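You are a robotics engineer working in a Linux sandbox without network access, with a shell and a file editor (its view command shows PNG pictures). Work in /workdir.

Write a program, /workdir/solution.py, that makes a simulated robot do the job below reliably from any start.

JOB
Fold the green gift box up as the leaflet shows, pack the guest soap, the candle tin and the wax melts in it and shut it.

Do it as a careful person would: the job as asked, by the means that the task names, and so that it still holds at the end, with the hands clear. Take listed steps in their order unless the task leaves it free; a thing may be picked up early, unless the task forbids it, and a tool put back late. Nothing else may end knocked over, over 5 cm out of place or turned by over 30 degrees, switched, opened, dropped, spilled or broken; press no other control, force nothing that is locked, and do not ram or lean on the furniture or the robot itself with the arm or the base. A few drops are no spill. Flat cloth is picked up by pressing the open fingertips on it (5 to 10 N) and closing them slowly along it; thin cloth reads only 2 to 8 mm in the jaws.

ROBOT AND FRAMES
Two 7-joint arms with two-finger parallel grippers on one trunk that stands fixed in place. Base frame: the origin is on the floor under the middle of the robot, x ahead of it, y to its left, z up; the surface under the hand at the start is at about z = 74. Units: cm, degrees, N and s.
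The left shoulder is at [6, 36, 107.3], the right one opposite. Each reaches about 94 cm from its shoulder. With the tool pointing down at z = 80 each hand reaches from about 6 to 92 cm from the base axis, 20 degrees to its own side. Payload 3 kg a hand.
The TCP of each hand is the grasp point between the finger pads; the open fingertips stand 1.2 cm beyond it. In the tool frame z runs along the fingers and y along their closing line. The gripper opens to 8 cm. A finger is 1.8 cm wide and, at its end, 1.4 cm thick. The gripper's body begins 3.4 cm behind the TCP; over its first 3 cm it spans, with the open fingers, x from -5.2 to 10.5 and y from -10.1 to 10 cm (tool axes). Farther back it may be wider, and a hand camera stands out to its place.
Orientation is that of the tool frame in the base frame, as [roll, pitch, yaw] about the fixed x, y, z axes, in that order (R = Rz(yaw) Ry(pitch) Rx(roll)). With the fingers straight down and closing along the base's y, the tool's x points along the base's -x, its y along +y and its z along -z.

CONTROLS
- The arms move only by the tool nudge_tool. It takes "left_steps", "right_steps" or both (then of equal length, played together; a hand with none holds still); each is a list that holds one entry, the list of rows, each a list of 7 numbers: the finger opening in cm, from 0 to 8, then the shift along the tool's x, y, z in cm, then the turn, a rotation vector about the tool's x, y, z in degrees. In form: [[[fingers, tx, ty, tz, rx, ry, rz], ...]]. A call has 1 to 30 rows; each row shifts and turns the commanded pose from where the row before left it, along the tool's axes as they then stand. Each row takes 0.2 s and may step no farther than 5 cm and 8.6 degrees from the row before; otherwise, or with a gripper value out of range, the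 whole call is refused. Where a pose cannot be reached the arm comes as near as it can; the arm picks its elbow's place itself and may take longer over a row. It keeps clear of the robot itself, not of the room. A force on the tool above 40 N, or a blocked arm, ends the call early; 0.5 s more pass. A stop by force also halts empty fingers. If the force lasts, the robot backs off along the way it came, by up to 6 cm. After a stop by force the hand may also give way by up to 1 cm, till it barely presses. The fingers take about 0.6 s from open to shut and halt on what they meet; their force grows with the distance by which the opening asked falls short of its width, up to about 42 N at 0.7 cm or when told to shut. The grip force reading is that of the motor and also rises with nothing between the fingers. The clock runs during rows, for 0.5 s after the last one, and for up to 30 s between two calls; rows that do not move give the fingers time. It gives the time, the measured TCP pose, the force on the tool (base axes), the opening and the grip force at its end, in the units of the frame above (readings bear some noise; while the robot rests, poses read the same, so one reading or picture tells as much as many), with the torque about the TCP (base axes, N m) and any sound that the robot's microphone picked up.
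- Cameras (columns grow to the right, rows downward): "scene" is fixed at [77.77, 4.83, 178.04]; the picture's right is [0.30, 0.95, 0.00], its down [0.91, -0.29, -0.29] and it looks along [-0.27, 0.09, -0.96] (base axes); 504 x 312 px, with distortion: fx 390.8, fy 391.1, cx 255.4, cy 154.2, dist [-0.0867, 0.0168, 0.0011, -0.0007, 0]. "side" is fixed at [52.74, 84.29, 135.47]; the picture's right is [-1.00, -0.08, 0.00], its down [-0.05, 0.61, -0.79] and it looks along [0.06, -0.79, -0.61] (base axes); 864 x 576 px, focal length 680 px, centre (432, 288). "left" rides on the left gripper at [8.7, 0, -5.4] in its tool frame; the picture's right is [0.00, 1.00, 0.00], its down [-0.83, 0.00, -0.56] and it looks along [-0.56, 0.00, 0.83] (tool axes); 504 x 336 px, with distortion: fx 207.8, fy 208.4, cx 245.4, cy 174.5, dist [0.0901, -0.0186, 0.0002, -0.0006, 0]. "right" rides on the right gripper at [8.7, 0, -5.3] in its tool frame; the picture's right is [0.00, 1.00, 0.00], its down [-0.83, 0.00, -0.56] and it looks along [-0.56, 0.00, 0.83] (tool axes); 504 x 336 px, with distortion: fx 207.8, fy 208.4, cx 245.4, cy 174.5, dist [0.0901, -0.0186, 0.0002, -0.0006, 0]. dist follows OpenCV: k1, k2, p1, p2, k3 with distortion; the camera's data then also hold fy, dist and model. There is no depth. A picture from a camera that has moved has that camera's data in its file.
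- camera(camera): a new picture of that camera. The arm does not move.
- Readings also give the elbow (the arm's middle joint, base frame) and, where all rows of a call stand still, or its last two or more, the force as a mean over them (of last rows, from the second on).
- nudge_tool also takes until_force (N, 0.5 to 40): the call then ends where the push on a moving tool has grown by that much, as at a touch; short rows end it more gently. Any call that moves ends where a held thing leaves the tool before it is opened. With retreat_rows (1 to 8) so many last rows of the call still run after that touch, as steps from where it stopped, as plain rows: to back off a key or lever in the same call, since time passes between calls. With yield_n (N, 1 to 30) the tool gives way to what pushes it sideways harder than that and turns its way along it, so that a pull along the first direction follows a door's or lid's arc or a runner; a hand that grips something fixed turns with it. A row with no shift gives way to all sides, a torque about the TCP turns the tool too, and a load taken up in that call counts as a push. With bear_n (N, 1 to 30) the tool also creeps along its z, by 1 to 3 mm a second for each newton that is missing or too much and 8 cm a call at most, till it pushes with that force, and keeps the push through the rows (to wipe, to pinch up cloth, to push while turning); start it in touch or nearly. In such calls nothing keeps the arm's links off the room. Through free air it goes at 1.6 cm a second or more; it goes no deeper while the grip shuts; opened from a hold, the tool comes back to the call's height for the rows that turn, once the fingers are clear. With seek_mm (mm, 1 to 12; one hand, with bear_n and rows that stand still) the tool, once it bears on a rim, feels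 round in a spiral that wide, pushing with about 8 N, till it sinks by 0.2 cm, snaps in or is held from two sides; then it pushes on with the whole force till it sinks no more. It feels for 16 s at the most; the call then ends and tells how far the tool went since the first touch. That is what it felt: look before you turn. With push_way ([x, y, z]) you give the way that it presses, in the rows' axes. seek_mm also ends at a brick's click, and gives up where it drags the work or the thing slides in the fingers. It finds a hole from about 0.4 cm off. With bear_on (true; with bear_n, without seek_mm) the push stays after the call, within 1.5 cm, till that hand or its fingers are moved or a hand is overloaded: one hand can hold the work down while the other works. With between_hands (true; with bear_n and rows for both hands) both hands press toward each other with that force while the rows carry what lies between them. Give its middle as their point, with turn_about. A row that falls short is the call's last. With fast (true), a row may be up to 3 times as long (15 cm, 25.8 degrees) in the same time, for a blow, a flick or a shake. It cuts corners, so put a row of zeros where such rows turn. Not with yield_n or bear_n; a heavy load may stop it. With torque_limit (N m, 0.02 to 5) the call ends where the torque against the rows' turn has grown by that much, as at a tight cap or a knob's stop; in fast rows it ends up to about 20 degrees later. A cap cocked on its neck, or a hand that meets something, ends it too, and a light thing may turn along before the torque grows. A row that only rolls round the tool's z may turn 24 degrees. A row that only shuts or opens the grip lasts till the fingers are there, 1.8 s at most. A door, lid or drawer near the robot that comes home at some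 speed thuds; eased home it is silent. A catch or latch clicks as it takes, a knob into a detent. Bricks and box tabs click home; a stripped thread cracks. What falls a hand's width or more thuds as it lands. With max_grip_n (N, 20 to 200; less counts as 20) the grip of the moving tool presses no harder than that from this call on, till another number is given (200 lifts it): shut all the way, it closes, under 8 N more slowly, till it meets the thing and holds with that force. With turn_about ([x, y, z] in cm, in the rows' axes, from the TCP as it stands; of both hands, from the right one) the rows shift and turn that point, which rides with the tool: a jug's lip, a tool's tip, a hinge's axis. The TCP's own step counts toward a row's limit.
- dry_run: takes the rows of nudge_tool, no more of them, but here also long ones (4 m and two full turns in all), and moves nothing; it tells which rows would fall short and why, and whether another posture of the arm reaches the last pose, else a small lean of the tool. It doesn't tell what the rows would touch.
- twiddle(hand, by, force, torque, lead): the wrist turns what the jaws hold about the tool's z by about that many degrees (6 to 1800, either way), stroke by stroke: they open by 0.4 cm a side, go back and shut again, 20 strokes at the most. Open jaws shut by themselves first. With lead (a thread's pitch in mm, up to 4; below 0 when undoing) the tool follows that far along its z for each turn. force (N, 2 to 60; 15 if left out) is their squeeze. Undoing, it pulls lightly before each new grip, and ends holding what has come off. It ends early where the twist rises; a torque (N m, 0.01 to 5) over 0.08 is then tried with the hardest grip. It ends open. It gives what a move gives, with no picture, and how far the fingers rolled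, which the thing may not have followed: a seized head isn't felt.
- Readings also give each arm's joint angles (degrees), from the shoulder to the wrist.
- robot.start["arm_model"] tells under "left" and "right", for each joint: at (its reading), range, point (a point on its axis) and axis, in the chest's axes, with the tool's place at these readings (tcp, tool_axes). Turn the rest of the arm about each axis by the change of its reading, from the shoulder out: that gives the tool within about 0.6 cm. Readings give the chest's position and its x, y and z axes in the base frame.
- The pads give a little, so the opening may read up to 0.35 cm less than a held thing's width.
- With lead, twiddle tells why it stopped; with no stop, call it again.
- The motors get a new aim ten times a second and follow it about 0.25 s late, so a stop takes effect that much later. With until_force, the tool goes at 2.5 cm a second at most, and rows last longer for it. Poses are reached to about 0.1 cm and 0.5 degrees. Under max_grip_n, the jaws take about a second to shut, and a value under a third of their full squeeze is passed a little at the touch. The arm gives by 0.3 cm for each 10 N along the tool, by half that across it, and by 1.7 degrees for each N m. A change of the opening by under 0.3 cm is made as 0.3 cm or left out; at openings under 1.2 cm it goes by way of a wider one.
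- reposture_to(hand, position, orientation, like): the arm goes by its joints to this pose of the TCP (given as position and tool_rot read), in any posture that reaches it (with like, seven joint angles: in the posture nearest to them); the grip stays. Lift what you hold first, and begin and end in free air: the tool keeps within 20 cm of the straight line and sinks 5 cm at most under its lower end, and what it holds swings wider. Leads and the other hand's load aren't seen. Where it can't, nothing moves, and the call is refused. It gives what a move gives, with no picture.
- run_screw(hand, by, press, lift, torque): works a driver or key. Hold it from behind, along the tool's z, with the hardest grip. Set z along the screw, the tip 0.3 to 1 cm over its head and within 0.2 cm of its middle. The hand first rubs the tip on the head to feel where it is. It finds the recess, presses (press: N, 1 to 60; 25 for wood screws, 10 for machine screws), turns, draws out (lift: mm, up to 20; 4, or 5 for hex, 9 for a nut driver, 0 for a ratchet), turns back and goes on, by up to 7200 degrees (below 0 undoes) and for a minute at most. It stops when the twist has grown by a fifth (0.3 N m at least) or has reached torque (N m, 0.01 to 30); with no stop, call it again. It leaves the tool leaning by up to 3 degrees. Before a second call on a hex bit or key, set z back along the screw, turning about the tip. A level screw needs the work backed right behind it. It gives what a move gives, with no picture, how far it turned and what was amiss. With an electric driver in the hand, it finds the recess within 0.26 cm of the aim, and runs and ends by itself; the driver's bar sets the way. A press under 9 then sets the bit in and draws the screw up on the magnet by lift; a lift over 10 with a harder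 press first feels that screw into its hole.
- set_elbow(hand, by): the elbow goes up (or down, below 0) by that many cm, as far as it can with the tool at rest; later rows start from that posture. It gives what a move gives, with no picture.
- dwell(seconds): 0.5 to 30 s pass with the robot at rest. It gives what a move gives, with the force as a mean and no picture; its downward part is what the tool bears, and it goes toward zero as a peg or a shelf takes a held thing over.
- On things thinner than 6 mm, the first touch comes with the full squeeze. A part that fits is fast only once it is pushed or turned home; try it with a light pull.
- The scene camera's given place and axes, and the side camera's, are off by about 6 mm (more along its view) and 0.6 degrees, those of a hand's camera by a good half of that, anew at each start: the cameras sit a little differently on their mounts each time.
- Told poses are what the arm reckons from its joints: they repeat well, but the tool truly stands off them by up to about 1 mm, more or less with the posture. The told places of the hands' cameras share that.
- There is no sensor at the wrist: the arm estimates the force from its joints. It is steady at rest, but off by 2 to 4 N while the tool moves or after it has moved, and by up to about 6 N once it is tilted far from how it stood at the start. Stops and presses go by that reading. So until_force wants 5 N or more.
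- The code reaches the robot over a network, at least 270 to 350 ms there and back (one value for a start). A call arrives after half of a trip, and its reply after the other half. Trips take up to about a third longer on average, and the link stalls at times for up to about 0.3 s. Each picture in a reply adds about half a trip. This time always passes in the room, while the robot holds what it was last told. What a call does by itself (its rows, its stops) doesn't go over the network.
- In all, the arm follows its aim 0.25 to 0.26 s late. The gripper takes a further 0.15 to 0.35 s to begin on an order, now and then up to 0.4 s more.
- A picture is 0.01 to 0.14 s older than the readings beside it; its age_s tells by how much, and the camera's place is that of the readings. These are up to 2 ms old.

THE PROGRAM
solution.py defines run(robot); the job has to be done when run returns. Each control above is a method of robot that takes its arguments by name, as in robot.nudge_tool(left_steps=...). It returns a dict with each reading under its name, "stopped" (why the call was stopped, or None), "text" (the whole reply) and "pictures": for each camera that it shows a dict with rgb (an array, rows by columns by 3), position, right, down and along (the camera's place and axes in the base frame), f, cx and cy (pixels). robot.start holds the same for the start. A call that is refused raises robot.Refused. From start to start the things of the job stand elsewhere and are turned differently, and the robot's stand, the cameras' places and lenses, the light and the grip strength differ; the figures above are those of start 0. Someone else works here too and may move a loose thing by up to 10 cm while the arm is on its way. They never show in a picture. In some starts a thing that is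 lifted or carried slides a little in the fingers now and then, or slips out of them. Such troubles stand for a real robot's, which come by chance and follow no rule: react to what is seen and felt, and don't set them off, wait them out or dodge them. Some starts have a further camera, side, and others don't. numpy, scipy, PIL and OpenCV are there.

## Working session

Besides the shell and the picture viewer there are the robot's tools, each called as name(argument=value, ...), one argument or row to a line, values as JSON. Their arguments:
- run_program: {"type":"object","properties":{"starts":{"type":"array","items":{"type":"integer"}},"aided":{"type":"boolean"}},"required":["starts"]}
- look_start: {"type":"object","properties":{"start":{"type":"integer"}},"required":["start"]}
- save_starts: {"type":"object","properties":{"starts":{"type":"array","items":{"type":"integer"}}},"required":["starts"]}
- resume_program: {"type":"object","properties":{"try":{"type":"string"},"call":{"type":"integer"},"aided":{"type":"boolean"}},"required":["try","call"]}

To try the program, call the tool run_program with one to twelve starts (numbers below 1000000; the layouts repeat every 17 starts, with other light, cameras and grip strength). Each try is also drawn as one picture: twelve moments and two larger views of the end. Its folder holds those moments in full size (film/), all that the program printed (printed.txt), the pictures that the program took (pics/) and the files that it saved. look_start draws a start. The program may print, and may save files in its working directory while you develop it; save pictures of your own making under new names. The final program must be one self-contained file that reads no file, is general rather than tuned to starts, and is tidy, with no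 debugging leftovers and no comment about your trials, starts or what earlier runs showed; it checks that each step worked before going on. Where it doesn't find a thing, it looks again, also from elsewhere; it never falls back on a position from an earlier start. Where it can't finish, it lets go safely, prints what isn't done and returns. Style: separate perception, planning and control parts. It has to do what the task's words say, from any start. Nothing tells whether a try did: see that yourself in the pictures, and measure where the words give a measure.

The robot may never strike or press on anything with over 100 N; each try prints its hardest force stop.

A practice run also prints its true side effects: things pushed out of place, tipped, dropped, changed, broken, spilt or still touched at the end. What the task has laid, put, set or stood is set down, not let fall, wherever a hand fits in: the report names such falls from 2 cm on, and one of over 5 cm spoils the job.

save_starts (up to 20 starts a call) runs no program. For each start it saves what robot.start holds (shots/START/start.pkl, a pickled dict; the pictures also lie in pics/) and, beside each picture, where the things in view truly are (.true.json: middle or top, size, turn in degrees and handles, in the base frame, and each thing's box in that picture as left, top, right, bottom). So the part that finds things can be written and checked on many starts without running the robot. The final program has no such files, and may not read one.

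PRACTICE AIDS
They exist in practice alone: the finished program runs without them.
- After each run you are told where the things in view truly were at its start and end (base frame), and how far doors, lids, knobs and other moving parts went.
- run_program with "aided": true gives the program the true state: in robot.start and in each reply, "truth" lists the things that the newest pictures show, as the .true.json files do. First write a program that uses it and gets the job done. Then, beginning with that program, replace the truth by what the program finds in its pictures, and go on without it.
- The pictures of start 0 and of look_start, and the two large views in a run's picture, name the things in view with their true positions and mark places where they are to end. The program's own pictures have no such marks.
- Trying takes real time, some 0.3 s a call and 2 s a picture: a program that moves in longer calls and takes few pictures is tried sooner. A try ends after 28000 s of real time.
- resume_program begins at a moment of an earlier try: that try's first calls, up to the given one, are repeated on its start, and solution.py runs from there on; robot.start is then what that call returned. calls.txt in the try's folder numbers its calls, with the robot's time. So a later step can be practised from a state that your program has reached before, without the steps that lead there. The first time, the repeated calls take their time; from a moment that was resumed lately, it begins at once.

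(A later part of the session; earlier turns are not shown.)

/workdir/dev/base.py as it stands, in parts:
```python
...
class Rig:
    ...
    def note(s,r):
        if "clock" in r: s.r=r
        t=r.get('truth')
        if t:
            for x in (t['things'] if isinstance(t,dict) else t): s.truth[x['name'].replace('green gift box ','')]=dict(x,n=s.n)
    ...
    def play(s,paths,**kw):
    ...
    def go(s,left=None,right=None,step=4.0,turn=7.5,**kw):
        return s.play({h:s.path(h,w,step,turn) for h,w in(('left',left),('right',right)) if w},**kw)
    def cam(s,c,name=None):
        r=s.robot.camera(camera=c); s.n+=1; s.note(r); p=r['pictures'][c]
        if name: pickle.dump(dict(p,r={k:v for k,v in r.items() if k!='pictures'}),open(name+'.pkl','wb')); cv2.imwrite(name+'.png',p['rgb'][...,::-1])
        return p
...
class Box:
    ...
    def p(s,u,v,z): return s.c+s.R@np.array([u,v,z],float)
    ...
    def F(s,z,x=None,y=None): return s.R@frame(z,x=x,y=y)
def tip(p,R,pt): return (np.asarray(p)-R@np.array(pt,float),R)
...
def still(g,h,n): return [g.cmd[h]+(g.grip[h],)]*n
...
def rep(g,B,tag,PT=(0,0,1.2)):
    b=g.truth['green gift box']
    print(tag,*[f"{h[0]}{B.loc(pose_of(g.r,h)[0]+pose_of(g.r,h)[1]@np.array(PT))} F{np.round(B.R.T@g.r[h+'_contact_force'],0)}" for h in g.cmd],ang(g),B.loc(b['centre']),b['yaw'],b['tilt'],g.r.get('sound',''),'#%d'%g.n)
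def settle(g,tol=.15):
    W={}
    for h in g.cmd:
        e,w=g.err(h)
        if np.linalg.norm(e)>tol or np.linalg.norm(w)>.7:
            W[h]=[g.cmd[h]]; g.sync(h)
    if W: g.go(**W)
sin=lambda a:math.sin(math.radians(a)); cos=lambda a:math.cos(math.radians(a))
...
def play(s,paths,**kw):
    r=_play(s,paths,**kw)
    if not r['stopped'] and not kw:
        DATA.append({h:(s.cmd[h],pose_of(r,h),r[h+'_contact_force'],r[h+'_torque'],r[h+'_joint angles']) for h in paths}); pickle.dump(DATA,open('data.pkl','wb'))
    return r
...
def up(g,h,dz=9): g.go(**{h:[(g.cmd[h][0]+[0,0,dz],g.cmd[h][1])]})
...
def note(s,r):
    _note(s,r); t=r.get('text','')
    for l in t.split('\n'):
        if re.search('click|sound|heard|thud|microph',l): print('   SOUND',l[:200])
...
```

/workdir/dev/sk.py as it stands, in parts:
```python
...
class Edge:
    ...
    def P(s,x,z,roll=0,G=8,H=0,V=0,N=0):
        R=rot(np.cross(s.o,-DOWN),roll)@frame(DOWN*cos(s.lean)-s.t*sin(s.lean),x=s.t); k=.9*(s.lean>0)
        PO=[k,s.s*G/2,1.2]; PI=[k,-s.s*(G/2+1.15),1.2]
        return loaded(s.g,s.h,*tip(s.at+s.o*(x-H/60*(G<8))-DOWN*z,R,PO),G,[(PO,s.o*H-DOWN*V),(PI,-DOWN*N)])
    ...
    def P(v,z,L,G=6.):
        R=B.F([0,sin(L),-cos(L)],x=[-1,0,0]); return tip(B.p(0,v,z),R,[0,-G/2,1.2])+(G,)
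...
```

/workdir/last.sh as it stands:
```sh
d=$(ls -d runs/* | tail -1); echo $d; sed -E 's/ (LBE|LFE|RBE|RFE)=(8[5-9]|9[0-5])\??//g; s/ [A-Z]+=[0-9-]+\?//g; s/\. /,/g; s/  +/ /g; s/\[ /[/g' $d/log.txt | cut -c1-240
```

```bash
cd /workdir && sh last.sh
```

```text
runs/062_start6
stop l[0.04 25.74 11.15] F[-2,-1, 1.] r[0.05 -8.36 5.52] F[-4, 1,13.] FW=90 IW=99 LLW=90 LS=89 L=19 LF=85 RLW=102 RS=89 WT=80 [0.01 0.1 0.1 ] 6.0 0 #5
90 l[-0.08 9.34 17.17] F[-1,-0, 1.] r[0.09 -8.46 5.41] F[-1, 1,13.] BW=70 FW=90 IW=99 LLW=90 LS=89 L=28 LF=85 RLW=102 RS=89 WT=80 [0.01 0.1 0.2 ] 6.0 0 #6
20 l[-0.12 5.16 16.71] F[-1,-0, 2.] r[0.09 -8.47 5.41] F[-2, 1,13.] BW=81 FW=90 IW=99 LLW=90 LS=89 L=32 LF=85 RLW=102 RS=89 WT=80 [0.01 0.1 0.2 ] 6.0 0 #7
40 l[-0.18 1.17 14.64] F[-0, 1, 2.] r[0.1 -8.47 5.4 ] F[-1, 1,13.] BW=90 FW=90 IW=99 LLW=90 LS=89 L=40 LF=85 RLW=102 RS=89 WT=80 [0.01 0.1 0.2 ] 6.0 0 #8
60 l[-0.15 -1.59 11.57] F[-0, 0, 1.] r[0.1 -8.48 5.39] F[-2, 0,13.] BW=90 FW=90 IW=99 LLW=90 LS=89 L=59 LF=85 RLW=102 RS=89 WT=80 [0.11 0.09 0.2 ] 6.0 0 #9
70 l[-0.16 -2.59 9.63] F[-1, 0, 3.] r[0.1 -8.46 5.39] F[-3, 0,15.] BW=90 FW=90 IW=99 LLW=90 LS=89 L=69 LF=85 RLW=102 RS=89 WT=80 [0.11 0.09 0.1 ] 6.0 0 #10
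75 l[-0.16 -2.71 9.3 ] F[-5,11,20.] r[0.11 -8.72 5.22] F[-3,-6, 9.] BW=90 FW=90 IW=99 LLW=90 LS=89 L=71 LF=81 RLW=102 RS=89 WT=80 [0.1 -0.01 0.1 ] 6.0 0 #11
STOP stopped in row 2 (left hand): the force on the tool passed its limit at 46 N (the readings are from after the 
80 l[-0.07 -2.81 9.03] F[-0, 2, 4.] r[0.23 -9.06 5.06] F[2, 1,-1.] BW=90 FW=90 IW=99 LLW=90 LS=89 L=72 LF=82 RLW=102 RS=89 WT=80 [0.1 -0.01 0.1 ] 6.0 0 #12
```

```bash
cd /workdir && python3 - <<'E'
s=open('dev/e5.py').read()
s=s[:s.index('def run')]+'''def tuck(g,B):
    R=B.F([0,sin(38),-cos(38)],x=[0,-1,0]); P=lambda v,z:tip(B.p(0,v,z),R,[-.9,0,1.2])+(8,)
    def C(l,r=12,dz=0):
        L=np.interp(l,[40,85],[32,0]); k=.15+.9*abs(sin(90-L-l))+dz
        return tip(B.p(0,8.65-r*sin(l)+k*cos(l),5.15+r*cos(l)+k*sin(l)),B.F([0,-sin(L),-cos(L)],x=[0,1,0]),[0,0,1.2])+(8,)
    g.go(right=[P(-8.5,7),P(-11,7.3)],step=.7); settle(g); rep(g,B,'off')
    g.go(left=[C(l) for l in (64,68,72)],step=.7); rep(g,B,72)
    g.go(right=[P(-7.3,7.2)],step=.4); rep(g,B,'push')
    for l in (75,78):
        g.go(left=[C(l)],step=.4); rep(g,B,l)
        if g.r['stopped']: return
    g.go(right=[P(-12,7.5)],step=1); rep(g,B,'off')
    for l in (84,88,90):
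        g.go(left=[C(l)],step=.4); rep(g,B,l)
        if g.r['stopped']: return
    for n in (8,25): g.play({'left':still(g,'left',6)},bear_n=n); rep(g,B,'bear')
    up(g,'left',3); rep(g,B,'up'); up(g,'left',12); up(g,'right',8); rep(g,B,'up'); g.cam('side','s2')
    g.n+=1; g.note(g.robot.dwell(seconds=10)); rep(g,B,'wait')
def run(robot):
    g=Rig(robot); B=Box(g); tuck(g,B)
'''
open('dev/e5.py','w').write(s)
E
cat dev/base.py dev/sk.py dev/e5.py > solution.py
```

```text
(no output)
```

resume_program(
  try="062_start6",
  call=181,
  aided=true,
)

```text
start 6: the program ran to its end; ended at 480 s after 17 calls; force stops 0; side effects: none; picture: runs/063_start6/film.png
truly, at the start (base frame, cm): green gift box middle [58.0, -5.0, 74.1], turned -2.0 degrees; guest soap middle [44.0, -22.3, 75.1], turned -26.0 degrees; green gift box inside top [58.0, -4.8, 74.3], turned -2.0 degrees; candle tin middle [64.4, -35.8, 75.1], turned -15.0 degrees; wax melts middle [46.7, -32.6, 75.0], turned 111.0 degrees; green gift box back wall middle [58.5, 6.2, 74.1], turned to -0.0 degrees (shut 90.0, open 0.0); green gift box right back ear middle [69.1, 5.7, 74.1], turned to 0.0 degrees (shut 90.0, open 0.0); green gift box right side middle [68.7, -5.4, 74.1], turned to -0.0 degrees (shut 90.0, open 0.0); green gift box lid middle [58.9, 16.8, 74.1], turned to 0.0 degrees (shut 90.0, open 0.0); green gift box left back ear middle [47.8, 6.6, 74.1], turned to 0.0 degrees (shut 90.0, open 0.0); green gift box right lid wing middle [68.6, 16.7, 74.1], turned to 0.0 degrees (shut 90.0, open 0.0); green gift box left side middle [47.4, -4.5, 74.1], turned to -0.0 degrees (shut 90.0, open 0.0); green gift box left lid wing middle [49.3, 17.6, 74.1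], turned to 0.0 degrees (shut 90.0, open 0.0); green gift box front wall middle [57.5, -16.2, 74.1], turned to -0.0 degrees (shut 90.0, open 0.0); gift box leaflet middle [89.5, 11.9, 87.3], turned -103.0 degrees; green gift box right front ear middle [68.2, -16.7, 74.1], turned to -0.0 degrees (shut 90.0, open 0.0)
truly, at the end (base frame, cm): green gift box middle [51.5, 3.6, 74.1], turned 6.0 degrees; guest soap middle [43.9, -22.3, 75.1], turned -25.0 degrees; green gift box inside top [51.5, 3.8, 74.3], turned 6.0 degrees; candle tin middle [64.4, -35.8, 75.1], turned -15.0 degrees; wax melts middle [46.7, -32.6, 75.0], turned 111.0 degrees; green gift box lid flap middle [50.9, 9.7, 92.8], turned to 103.3 degrees (shut 90.0, open 0.0); green gift box wall top middle [52.4, -4.7, 79.2], turned to 79.9 degrees (shut 90.0, open 0.0); green gift box front wall middle [52.5, -5.0, 76.7], turned to 89.5 degrees (shut 90.0, open 0.0); green gift box inner wall middle [52.4, -4.3, 76.8], turned to 99.1 degrees (shut 90.0, open 0.0); green gift box left front ear middle [47.2, -5.3, 76.7], turned to 89.6 degrees (shut 90.0, open 0.0); green gift box right front ear middle [57.6, -4.1, 76.7], turned to 89.6 degrees (shut 90.0, open 0.0); green gift box lid middle [50.5, 13.5, 85.9], turned to 54.4 degrees (shut 90.0, open 0.0); green gift box right lid wing middle [57.9, 12.3, 85.7], turned to 102.1 degrees (shut 90.0, open 0.0); green gift box left lid wing middle [43.0, 10.7, 85.7], turned to 89.7 degrees (shut 90.0, open 0.0); green gift box left side middle [43.4, 2.7, 76.7], turned to 89.5 degrees (shut 90.0, open 0.0); green gift box right side middle [59.7, 4.5, 76.7], turned to 89.5 degrees (shut 90.0, open 0.0)
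truly, parts that move: green gift box back wall turns from 90 (shut) to 0 (open) degrees: -0 at the start, -0 to 36.5 on the way, 36.5 at the end; green gift box right back ear turns from 90 (shut) to 0 (open) degrees: 0 at the start, 0 to 89.1 on the way, 89.1 at the end; green gift box right side turns from 90 (shut) to 0 (open) degrees: -0 at the start, -0 to 89.5 on the way, 89.5 at the end; green gift box lid turns from 90 (shut) to 0 (open) degrees: 0 at the start, 0 to 92.2 on the way, 54.4 at the end; green gift box left back ear turns from 90 (shut) to 0 (open) degrees: 0 at the start, 0 to 90.9 on the way, 90.9 at the end; green gift box right lid wing turns from 90 (shut) to 0 (open) degrees: 0 at the start, 0 to 102.1 on the way, 102.1 at the end; green gift box left side turns from 90 (shut) to 0 (open) degrees: -0 at the start, -0 to 89.5 on the way, 89.5 at the end; green gift box left lid wing turns from 90 (shut) to 0 (open) degrees: 0 at the start, 0 to 89.7 on the way, 89.7 at the end
```

```bash
cd /workdir && sh last.sh
```

```text
runs/063_start6
off l[-0.23 -1.69 11.54] F[0,-0, 1.] r[-0.03 -11.72 6.72] F[1, 1,-1.] FW=90 IW=99 LLW=90 LS=89 L=59 LF=85 RLW=102 RS=89 WT=80 [-0.01 -0.1 0.1 ] 6.0 0 #2
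72 l[-0.03 -2.7 9.07] F[-1, 1, 2.] r[-0.03 -11.74 6.73] F[1, 1,-0.] FW=90 IW=99 LLW=90 LS=89 L=72 LF=85 RLW=102 RS=89 WT=80 [0.17 -0.32 0.1 ] 6.0 0 #3
push l[-0.02 -2.68 9.06] F[-1, 2, 2.] r[0.04 -7.98 6.65] F[-0, 1,-1.] FW=90 IW=99 LLW=90 LS=89 L=72 LF=109 RLW=102 RS=89 WT=80 [0.07 -0.31 0.1 ] 6.0 0 #4
75 l[0.01 -2.88 8.51] F[-2, 1, 2.] r[0.05 -7.98 6.64] F[-0, 1,-1.] FW=90 IW=99 LLW=90 LS=89 L=74 LF=109 RLW=102 RS=89 WT=80 [0.18 -0.22 0.1 ] 6.0 0 #5
78 l[0.03 -3.03 8.03] F[-1, 4, 6.] r[0.03 -8.12 6.47] F[0,-2,-6.] FW=90 IW=99 LLW=90 LS=89 L=77 LF=107 RLW=102 RS=89 WT=80 [0.19 -0.12 0.1 ] 6.0 0 #6
off l[-0.04 -3.11 7.81] F[-1, 1, 1.] r[-0.02 -12.65 6.97] F[1,1,0.] FW=90 IW=99 LLW=90 LS=89 L=78 LF=104 RLW=102 RS=89 WT=80 [0.19 -0.12 0.1 ] 6.0 0 #7
84 l[-0.01 -3.25 6.61] F[-1,-0, 1.] r[-0.02 -12.64 6.96] F[1,1,0.] FW=90 IW=99 LLW=90 LS=89 L=84 LF=103 RLW=102 RS=89 WT=80 [0.19 -0.12 0.1 ] 6.0 0 #8
88 l[-0.04 -3.38 5.71] F[-0,-0, 0.] r[-0.02 -12.63 6.96] F[1,1,1.] FW=90 IW=99 LLW=90 LS=89 L=88 LF=103 RLW=102 RS=89 WT=80 [0.08 -0.21 0.1 ] 6.0 0 #9
90 l[-0.03 -3.37 5.21] F[-2,-0, 1.] r[-0.02 -12.64 6.96] F[1,1,1.] FW=90 IW=99 LLW=90 LS=89 L=90 LF=103 RLW=102 RS=89 WT=80 [0.08 -0.21 0.1 ] 6.0 0 #10
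bear l[-0.04 -3.39 4.77] F[-2, 2, 8.] r[-0.03 -12.63 6.96] F[0,1,0.] FW=90 IW=99 LLW=90 LS=90 L=92 LF=103 RLW=102 RS=90 WT=80 [0.08 -0.21 0.1 ] 6.0 0 #11
bear l[-0.04 -3.39 4.74] F[-5, 6,24.] r[-0.05 -12.62 6.98] F[0,1,0.] FW=90 IW=99 LLW=90 LS=90 L=92 LF=103 RLW=102 RS=90 WT=80 [0.08 -0.21 0.1 ] 6.0 0 #12
up l[-0.02 -3.38 6.74] F[-2,-1, 0.] r[-0.01 -12.65 6.95] F[1,1,0.] FW=90 IW=99 LLW=90 LS=90 L=86 LF=103 RLW=102 RS=90 WT=80 [0.07 -0.31 0.2 ] 7.0 0 #13
up l[-0.04 -3.29 18.67] F[-1, 1, 1.] r[-0.05 -12.67 14.92] F[1, 2,-1.] FW=90 IW=99 LLW=90 LS=90 L=54 LF=103 RLW=102 RS=90 WT=80 [0.05 -0.51 0.1 ] 6.0 0 #15
wait l[-0.07 -3.27 18.68] F[-1, 1, 1.] r[-0.05 -12.64 14.91] F[1, 2,-0.] FW=90 IW=99 LLW=90 LS=90 L=54 LF=103 RLW=102 RS=90 WT=80 [0.05 -0.51 0.1 ] 6.0 0 #17
```

```bash
cd /workdir && for r in 049 054 055; do echo == $r; sed -E 's/ [A-Z]+=[0-9-]+\?//g; s/\. /,/g; s/  +/ /g; s/\[ /[/g' runs/${r}_start6/log.txt | cut -c1-200 | head -19; done
```

```text
== 049
in l[10.52 25.42 0.41] F[-1, 1, 1.] r[-10.62 21.17 0.47] F[-0, 2,-2.] LLW=22 RLW=21 [-0.1 0, 0.2] 1.0 0 #2
165 l[5.41 25.39 1.18] F[-1, 0, 5.] r[-10.67 21.2 0.49] F[-2, 1,-1.] LLW=23 LS=1 RLW=163 [0, 0.1 0.2] 2.0 0 #4
pressed l[5.33 25.39 0.7 ] F[-2, 0,14.] r[-10.63 21.2 0.47] F[-2, 1,-2.] LLW=23 LS=1 RLW=172 [0.1 0.1 0.2] 2.0 0 #5
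165 l[5.65 25.45 0.7 ] F[5, 1,14.] r[-5.36 21.06 1.19] F[-0, 1, 4.] LLW=164 LS=1 RLW=172 RS=1 [1.2 0.08 0.2 ] 3.0 0 #7
pressed l[5.63 25.45 0.7 ] F[5, 1,13.] r[-5.23 21.05 0.71] F[-0,-1,15.] LLW=172 LS=1 RLW=172 RS=1 [1.1 0.08 0.2 ] 3.0 0 #8
 rel l[9.97 25.4 8.36] F[0,-1, 1.] r[-10.14 21.12 8.13] F[1,2,0.] LLW=96 LS=1 RLW=103 RS=1 [1.1 0.08 0.2 ] 4.0 0 #9
 t=76.1 call 15 | l e[-0.03 -0.04 -0.15] 0.4d F[-1.1 -0.2 1.4] g7.97 | r e[-0.08 -0.1 -0.06] 0.4d F[-1.1 1.2 0,] g8.0
sq l[13.12 0.36 0.09] F[23, 1,12.] r[-13.05 -4.59 0.08] F[-19, -2, -1.] LS=1 RLW=103 [-0.01 -0.1 0.1 ] 4.0 0 #17
STOP stopped in row 23 (left hand): the force on the tool passed its limit at 40 N (the readings are from after the
48 l[11.78 0.49 3.26] F[0,-1, 3.] r[-11.98 -4.7 3.51] F[-0, 2, 0.] LS=17 RLW=103 RS=14 [-0.31 -0.08 0.1 ] 5.0 0 #18
rel l[13.94 0.26 3.6 ] F[-1,-1, 1.] r[-13.99 -4.32 3.74] F[3, 1,-2.] LS=17 RLW=103 RS=14 [-0.31 -0.08 0.2 ] 5.0 0 #19
in l[11.43 0.08 0.66] F[1,-1, 1.] r[-11.44 -4.11 0.7 ] F[-1, 2,-2.] LS=17 RLW=103 RS=14 [-0.1 0.01 0.2 ] 5.0 0 #21
135 l[5.91 0.1 3.06] F[2,-1, 5.] r[-11.66 -4.17 0.77] F[-5, 1,-0.] LS=19 RLW=103 RS=135 [-0.4 0.03 0.1 ] 5.0 0 #22
pressed l[6.11 0.08 2.34] F[1,-1,16.] r[-11.66 -4.17 0.78] F[-5, 1,-1.] LS=19 RBE=-7 RFE=-7 RLW=103 RS=141 [-0.4 0.03 0.1 ] 5.0 0 #23
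135 l[6.27 0.2 1.96] F[3, 2,20.] r[-6.08 -4.11 3.38] F[-2, 2, 5.] LS=133 RBE=-29 RFE=-29 RLW=103 RS=148 [0.01 0.1 0.1 ] 6.0 0 #24
pressed l[6.26 0.21 1.95] F[3, 2,19.] r[-6.05 -4.12 2.62] F[-3, 2,16.] LBE=-8 LFE=-7 LS=141 RBE=-31 RFE=-29 RLW=103 RS=148 [0.01 0.1 0.1 ] 6.0 0 #25
 rel l[10.17 0.15 7.62] F[-1,-0, 2.] r[-10.3 -4.15 8.26] F[0, 2,-1.] LS=76 RBE=-10 RFE=-13 RLW=103 RS=82 [0, 0, 0.2] 7.0 0 #26
left back ear in l[-8.19 5.17 3.59] F[-0,-0, 1.] r[0.05 -11.01 0.32] F[-2, 0,15.] LBE=135 LLW=96 LS=72 RBE=-10 RFE=-13 RS=82 [0.01 0.1 0.1 ] 7.0 0 #35
left back ear sq l[-7.8 5.13 3.53] F[-2,-1, 1.] r[0.01 -10.97 0.34] F[-3,-0,15.] LBE=167 LLW=96 LS=88 RBE=-10 RFE=-13 RS=82 [0.01 0.1 0.1 ] 7.0 0 #36
== 054
in l[11.45 0.09 0.7 ] F[1,-0, 1.] r[-11.4 -4.09 0.72] F[-1, 2,-2.] LS=17 RLW=103 RS=14 [0, 0, 0.2] 5.0 0 #2
135 l[5.97 0.09 3.15] F[1,1,5.] r[-11.58 -4.09 0.72] F[-3, 1,-1.] LS=18 RLW=103 RS=134 [-0.3 0.03 0.1 ] 5.0 0 #3
pressed l[6.19 0.05 2.38] F[1, 0,16.] r[-11.58 -4.09 0.72] F[-2, 1,-2.] LS=18 RBE=-7 RFE=-7 RLW=103 RS=141 [-0.3 0.03 0.1 ] 5.0 0 #4
135 l[6.31 0.11 1.95] F[1, 3,24.] r[-6.06 -4.15 3.31] F[-1, 1, 5.] LS=134 RBE=-29 RFE=-29 RLW=103 RS=148 [0.01 0.1 0.1 ] 6.0 0 #5
pressed l[6.31 0.12 1.96] F[1, 2,20.] r[-5.98 -4.14 2.69] F[-3, 0,17.] LBE=-8 LFE=-8 LS=141 RBE=-30 RFE=-28 RLW=103 RS=148 [0.01 0.1 0.1 ] 6.0 0 #6
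held 10 l[6.31 0.11 1.95] F[1, 2,20.] r[-5.86 -4.16 1.88] F[-0, 1,19.] LBE=-43 LFE=-43 LS=152 RBE=-31 RFE=-28 RLW=103 RS=148 [0.01 0.1 0.1 ] 6.0 0 #7
 rel l[9.86 0.02 3.71] F[-1,-1, 0.] r[-9.95 -4.09 3.88] F[1, 2,-2.] LBE=-20 LFE=-20 LS=90 RBE=-12 RFE=-14 RLW=103 RS=82 [-0.19 0.12 0.2 ] 6.0 0 #9
held 0 l[5.92 -0.1 1.92] F[0, 0,20.] r[-5.84 -4.1 2.41] F[-1, 3,18.] LBE=-29 LFE=-29 LS=149 RBE=-26 RFE=-24 RLW=103 RS=146 [-0.6 0.05 0.1 ] 7.0 0 #12
 rel l[9.98 0.23 3.73] F[-1, 0,-0.] r[-9.98 -4.13 3.89] F[0, 1,-0.] LBE=-20 LFE=-19 LS=90 RBE=-11 RFE=-14 RLW=103 RS=85 [-0.79 0.17 0.2 ] 8.0 0 #14
held 30 l[6.05 0.11 1.85] F[-3, 1,19.] r[-5.71 -4.14 1.36] F[1,-1,20.] LBE=-77 LFE=-77 LS=162 RBE=-28 RFE=-28 RLW=103 RS=148 [-0.49 0.14 0.1 ] 11.0 0 #20
 rel l[9.83 0.1 3.78] F[-2,-0,-1.] r[-9.9 -4.04 3.96] F[0, 2,-1.] LBE=-44 LFE=-44 LS=97 RBE=-11 RFE=-14 RLW=103 RS=85 [-0.79 0.17 0.2 ] 10.0 0 #22
held 60 l[5.81 -0.1 1.9 ] F[-4, 1,19.] r[-5.71 -4.16 1.45] F[3, 1,19.] LBE=-78 LFE=-77 LS=162 RBE=-23 RFE=-22 RLW=103 RS=145 [-0.9 0.08 0.1 ] 13.0 0 #31
 rel l[9.86 0.18 3.97] F[-1,-1, 1.] r[-10.01 -4.11 3.9 ] F[2, 0,-1.] LBE=-44 LFE=-44 LS=97 RBE=-13 RFE=-14 RLW=103 RS=88 [-0.89 0.18 0.2 ] 12.0 0 #33
== 055
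sq l[9.18 -0.44 0.56] F[21, 2,12.] r[-9.04 -3.75 0.57] F[-19, 1, -1.] LS=1 RLW=103 RS=0 [-0.01 -0.1 0.1 ] 4.0 0 #5
sq 24.0 l[9.18 -0.44 0.56] F[22, 2,13.] r[-9.02 -3.78 0.59] F[-21, -0, -2.] LS=1 RLW=103 [-0.01 -0.1 0.1 ] 4.0 0 #6
11 24.0 [24,21.] l[8.99 -0.38 0.94] F[23, 4, 7.] r[-8.94 -3.77 1.22] F[-22, -4, -2.] LS=13 RLW=103 RS=9 [0, 0, 0.1] 4.0 0 #7
22 23.6 [25,21.] l[8.76 -0.33 1.4 ] F[23, 3, 9.] r[-8.73 -3.77 1.72] F[-22, -3, 3.] LS=24 RLW=103 RS=19 [-0.1 0.01 0.1 ] 4.0 0 #8
33 22.0 [25,17.] l[8.34 -0.34 1.96] F[20, 3,15.] r[-8.33 -3.78 2.22] F[-17, 1, 5.] LS=36 RLW=103 RS=31 [-0.1 0.01 0.1 ] 4.0 0 #9
44 21.2 [27,15.] l[7.9 -0.34 2.38] F[21, 2,17.] r[-7.76 -3.78 2.67] F[-14, 0, 8.] LS=48 RLW=103 RS=42 [-0.1 0.01 0.1 ] 4.0 0 #10
rel l[10.02 -0.38 8.31] F[-0, 0, 0.] r[-9.93 -3.52 8.35] F[1, 1,-0.] LS=20 RLW=103 RS=17 [-0.21 -0.19 0.2 ] 4.0 0 #11
in l[9.65 -0.54 1.24] F[-1, 1, 1.] r[-9.63 -3.49 1.19] F[-1, 2,-2.] LS=20 RLW=103 RS=17 [-0.09 0.11 0.2 ] 4.0 0 #14
one l[3.39 -0.51 3.81] F[6,0,7.] r[-9.83 -3.53 1.2 ] F[-4, 2,-1.] LS=22 RBE=-3 RFE=-3 RLW=103 RS=138 [-0.48 0.23 0.1 ] 5.0 0 #15
one l[3.16 -0.51 3.69] F[1,1,6.] r[-3.36 -3.5 3.52] F[-4, 3, 5.] LS=135 RBE=-13 RFE=-12 RS=142 [0.82 0.24 0.1 ] 7.0 0 #16
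top l[2.94 -0.53 3.3 ] F[7, 0,12.] r[-3, -3.47 3.15] F[-7, 2,14.] LBE=-9 LFE=-8 LS=142 RBE=-17 RFE=-17 RS=145 [0.82 0.24 0.1 ] 7.0 0 #17
rel l[8.88 -0.53 9.48] F[-0, 0, 1.] r[-8.92 -3.59 9.4 ] F[-0, 1,-2.] LBE=-1 LFE=-1 LS=64 RBE=-6 RFE=-6 RLW=103 RS=84 [2.91 -0, 0.2 ] 7.0 0 #18
left back ear in l[-8.11 5.24 3.47] F[-0, 1,-0.] r[0.18 -11.1 0.34] F[-2, 0,15.] LBE=135 LFE=-1 LLW=95 LS=73 RBE=-6 RFE=-6 RS=84 [0.1 -0.01 0.1 ] 7.0 0 #27
left back ear sq l[-7.72 5.17 3.47] F[-1, 2,-0.] r[0.18 -11.1 0.34] F[-2,-0,15.] LBE=168 LFE=-1 LLW=95 LS=89 RBE=-6 RFE=-6 RS=84 [0.1 -0.01 0.1 ] 7.0 0 #28
1.18 0.6
left back ear rel l[-8.67 11.18 9.39] F[-0,-1, 1.] r[0.18 -11.1 0.34] F[-1,-1,14.] LBE=89 LFE=-1 LLW=95 LS=75 RFE=-6 RS=84 [0.1 -0.01 0.1 ] 7.0 0 #30
right back ear in l[8.1 5.21 3.41] F[-0, 1, 1.] r[0.09 -11.09 0.34] F[-2, 0,15.] LBE=89 LFE=-1 LS=75 RBE=137 RFE=-6 RLW=103 RS=80 [0, 0, 0.1] 7.0 0 #33
right back ear sq l[7.72 5.2 3.38] F[1,1,1.] r[0.09 -11.09 0.34] F[-2,-0,15.] LBE=89 LFE=-1 LS=75 RBE=167 RFE=-6 RLW=103 RS=89 [0, 0, 0.1] 7.0 0 #34
1.25 0.7
```

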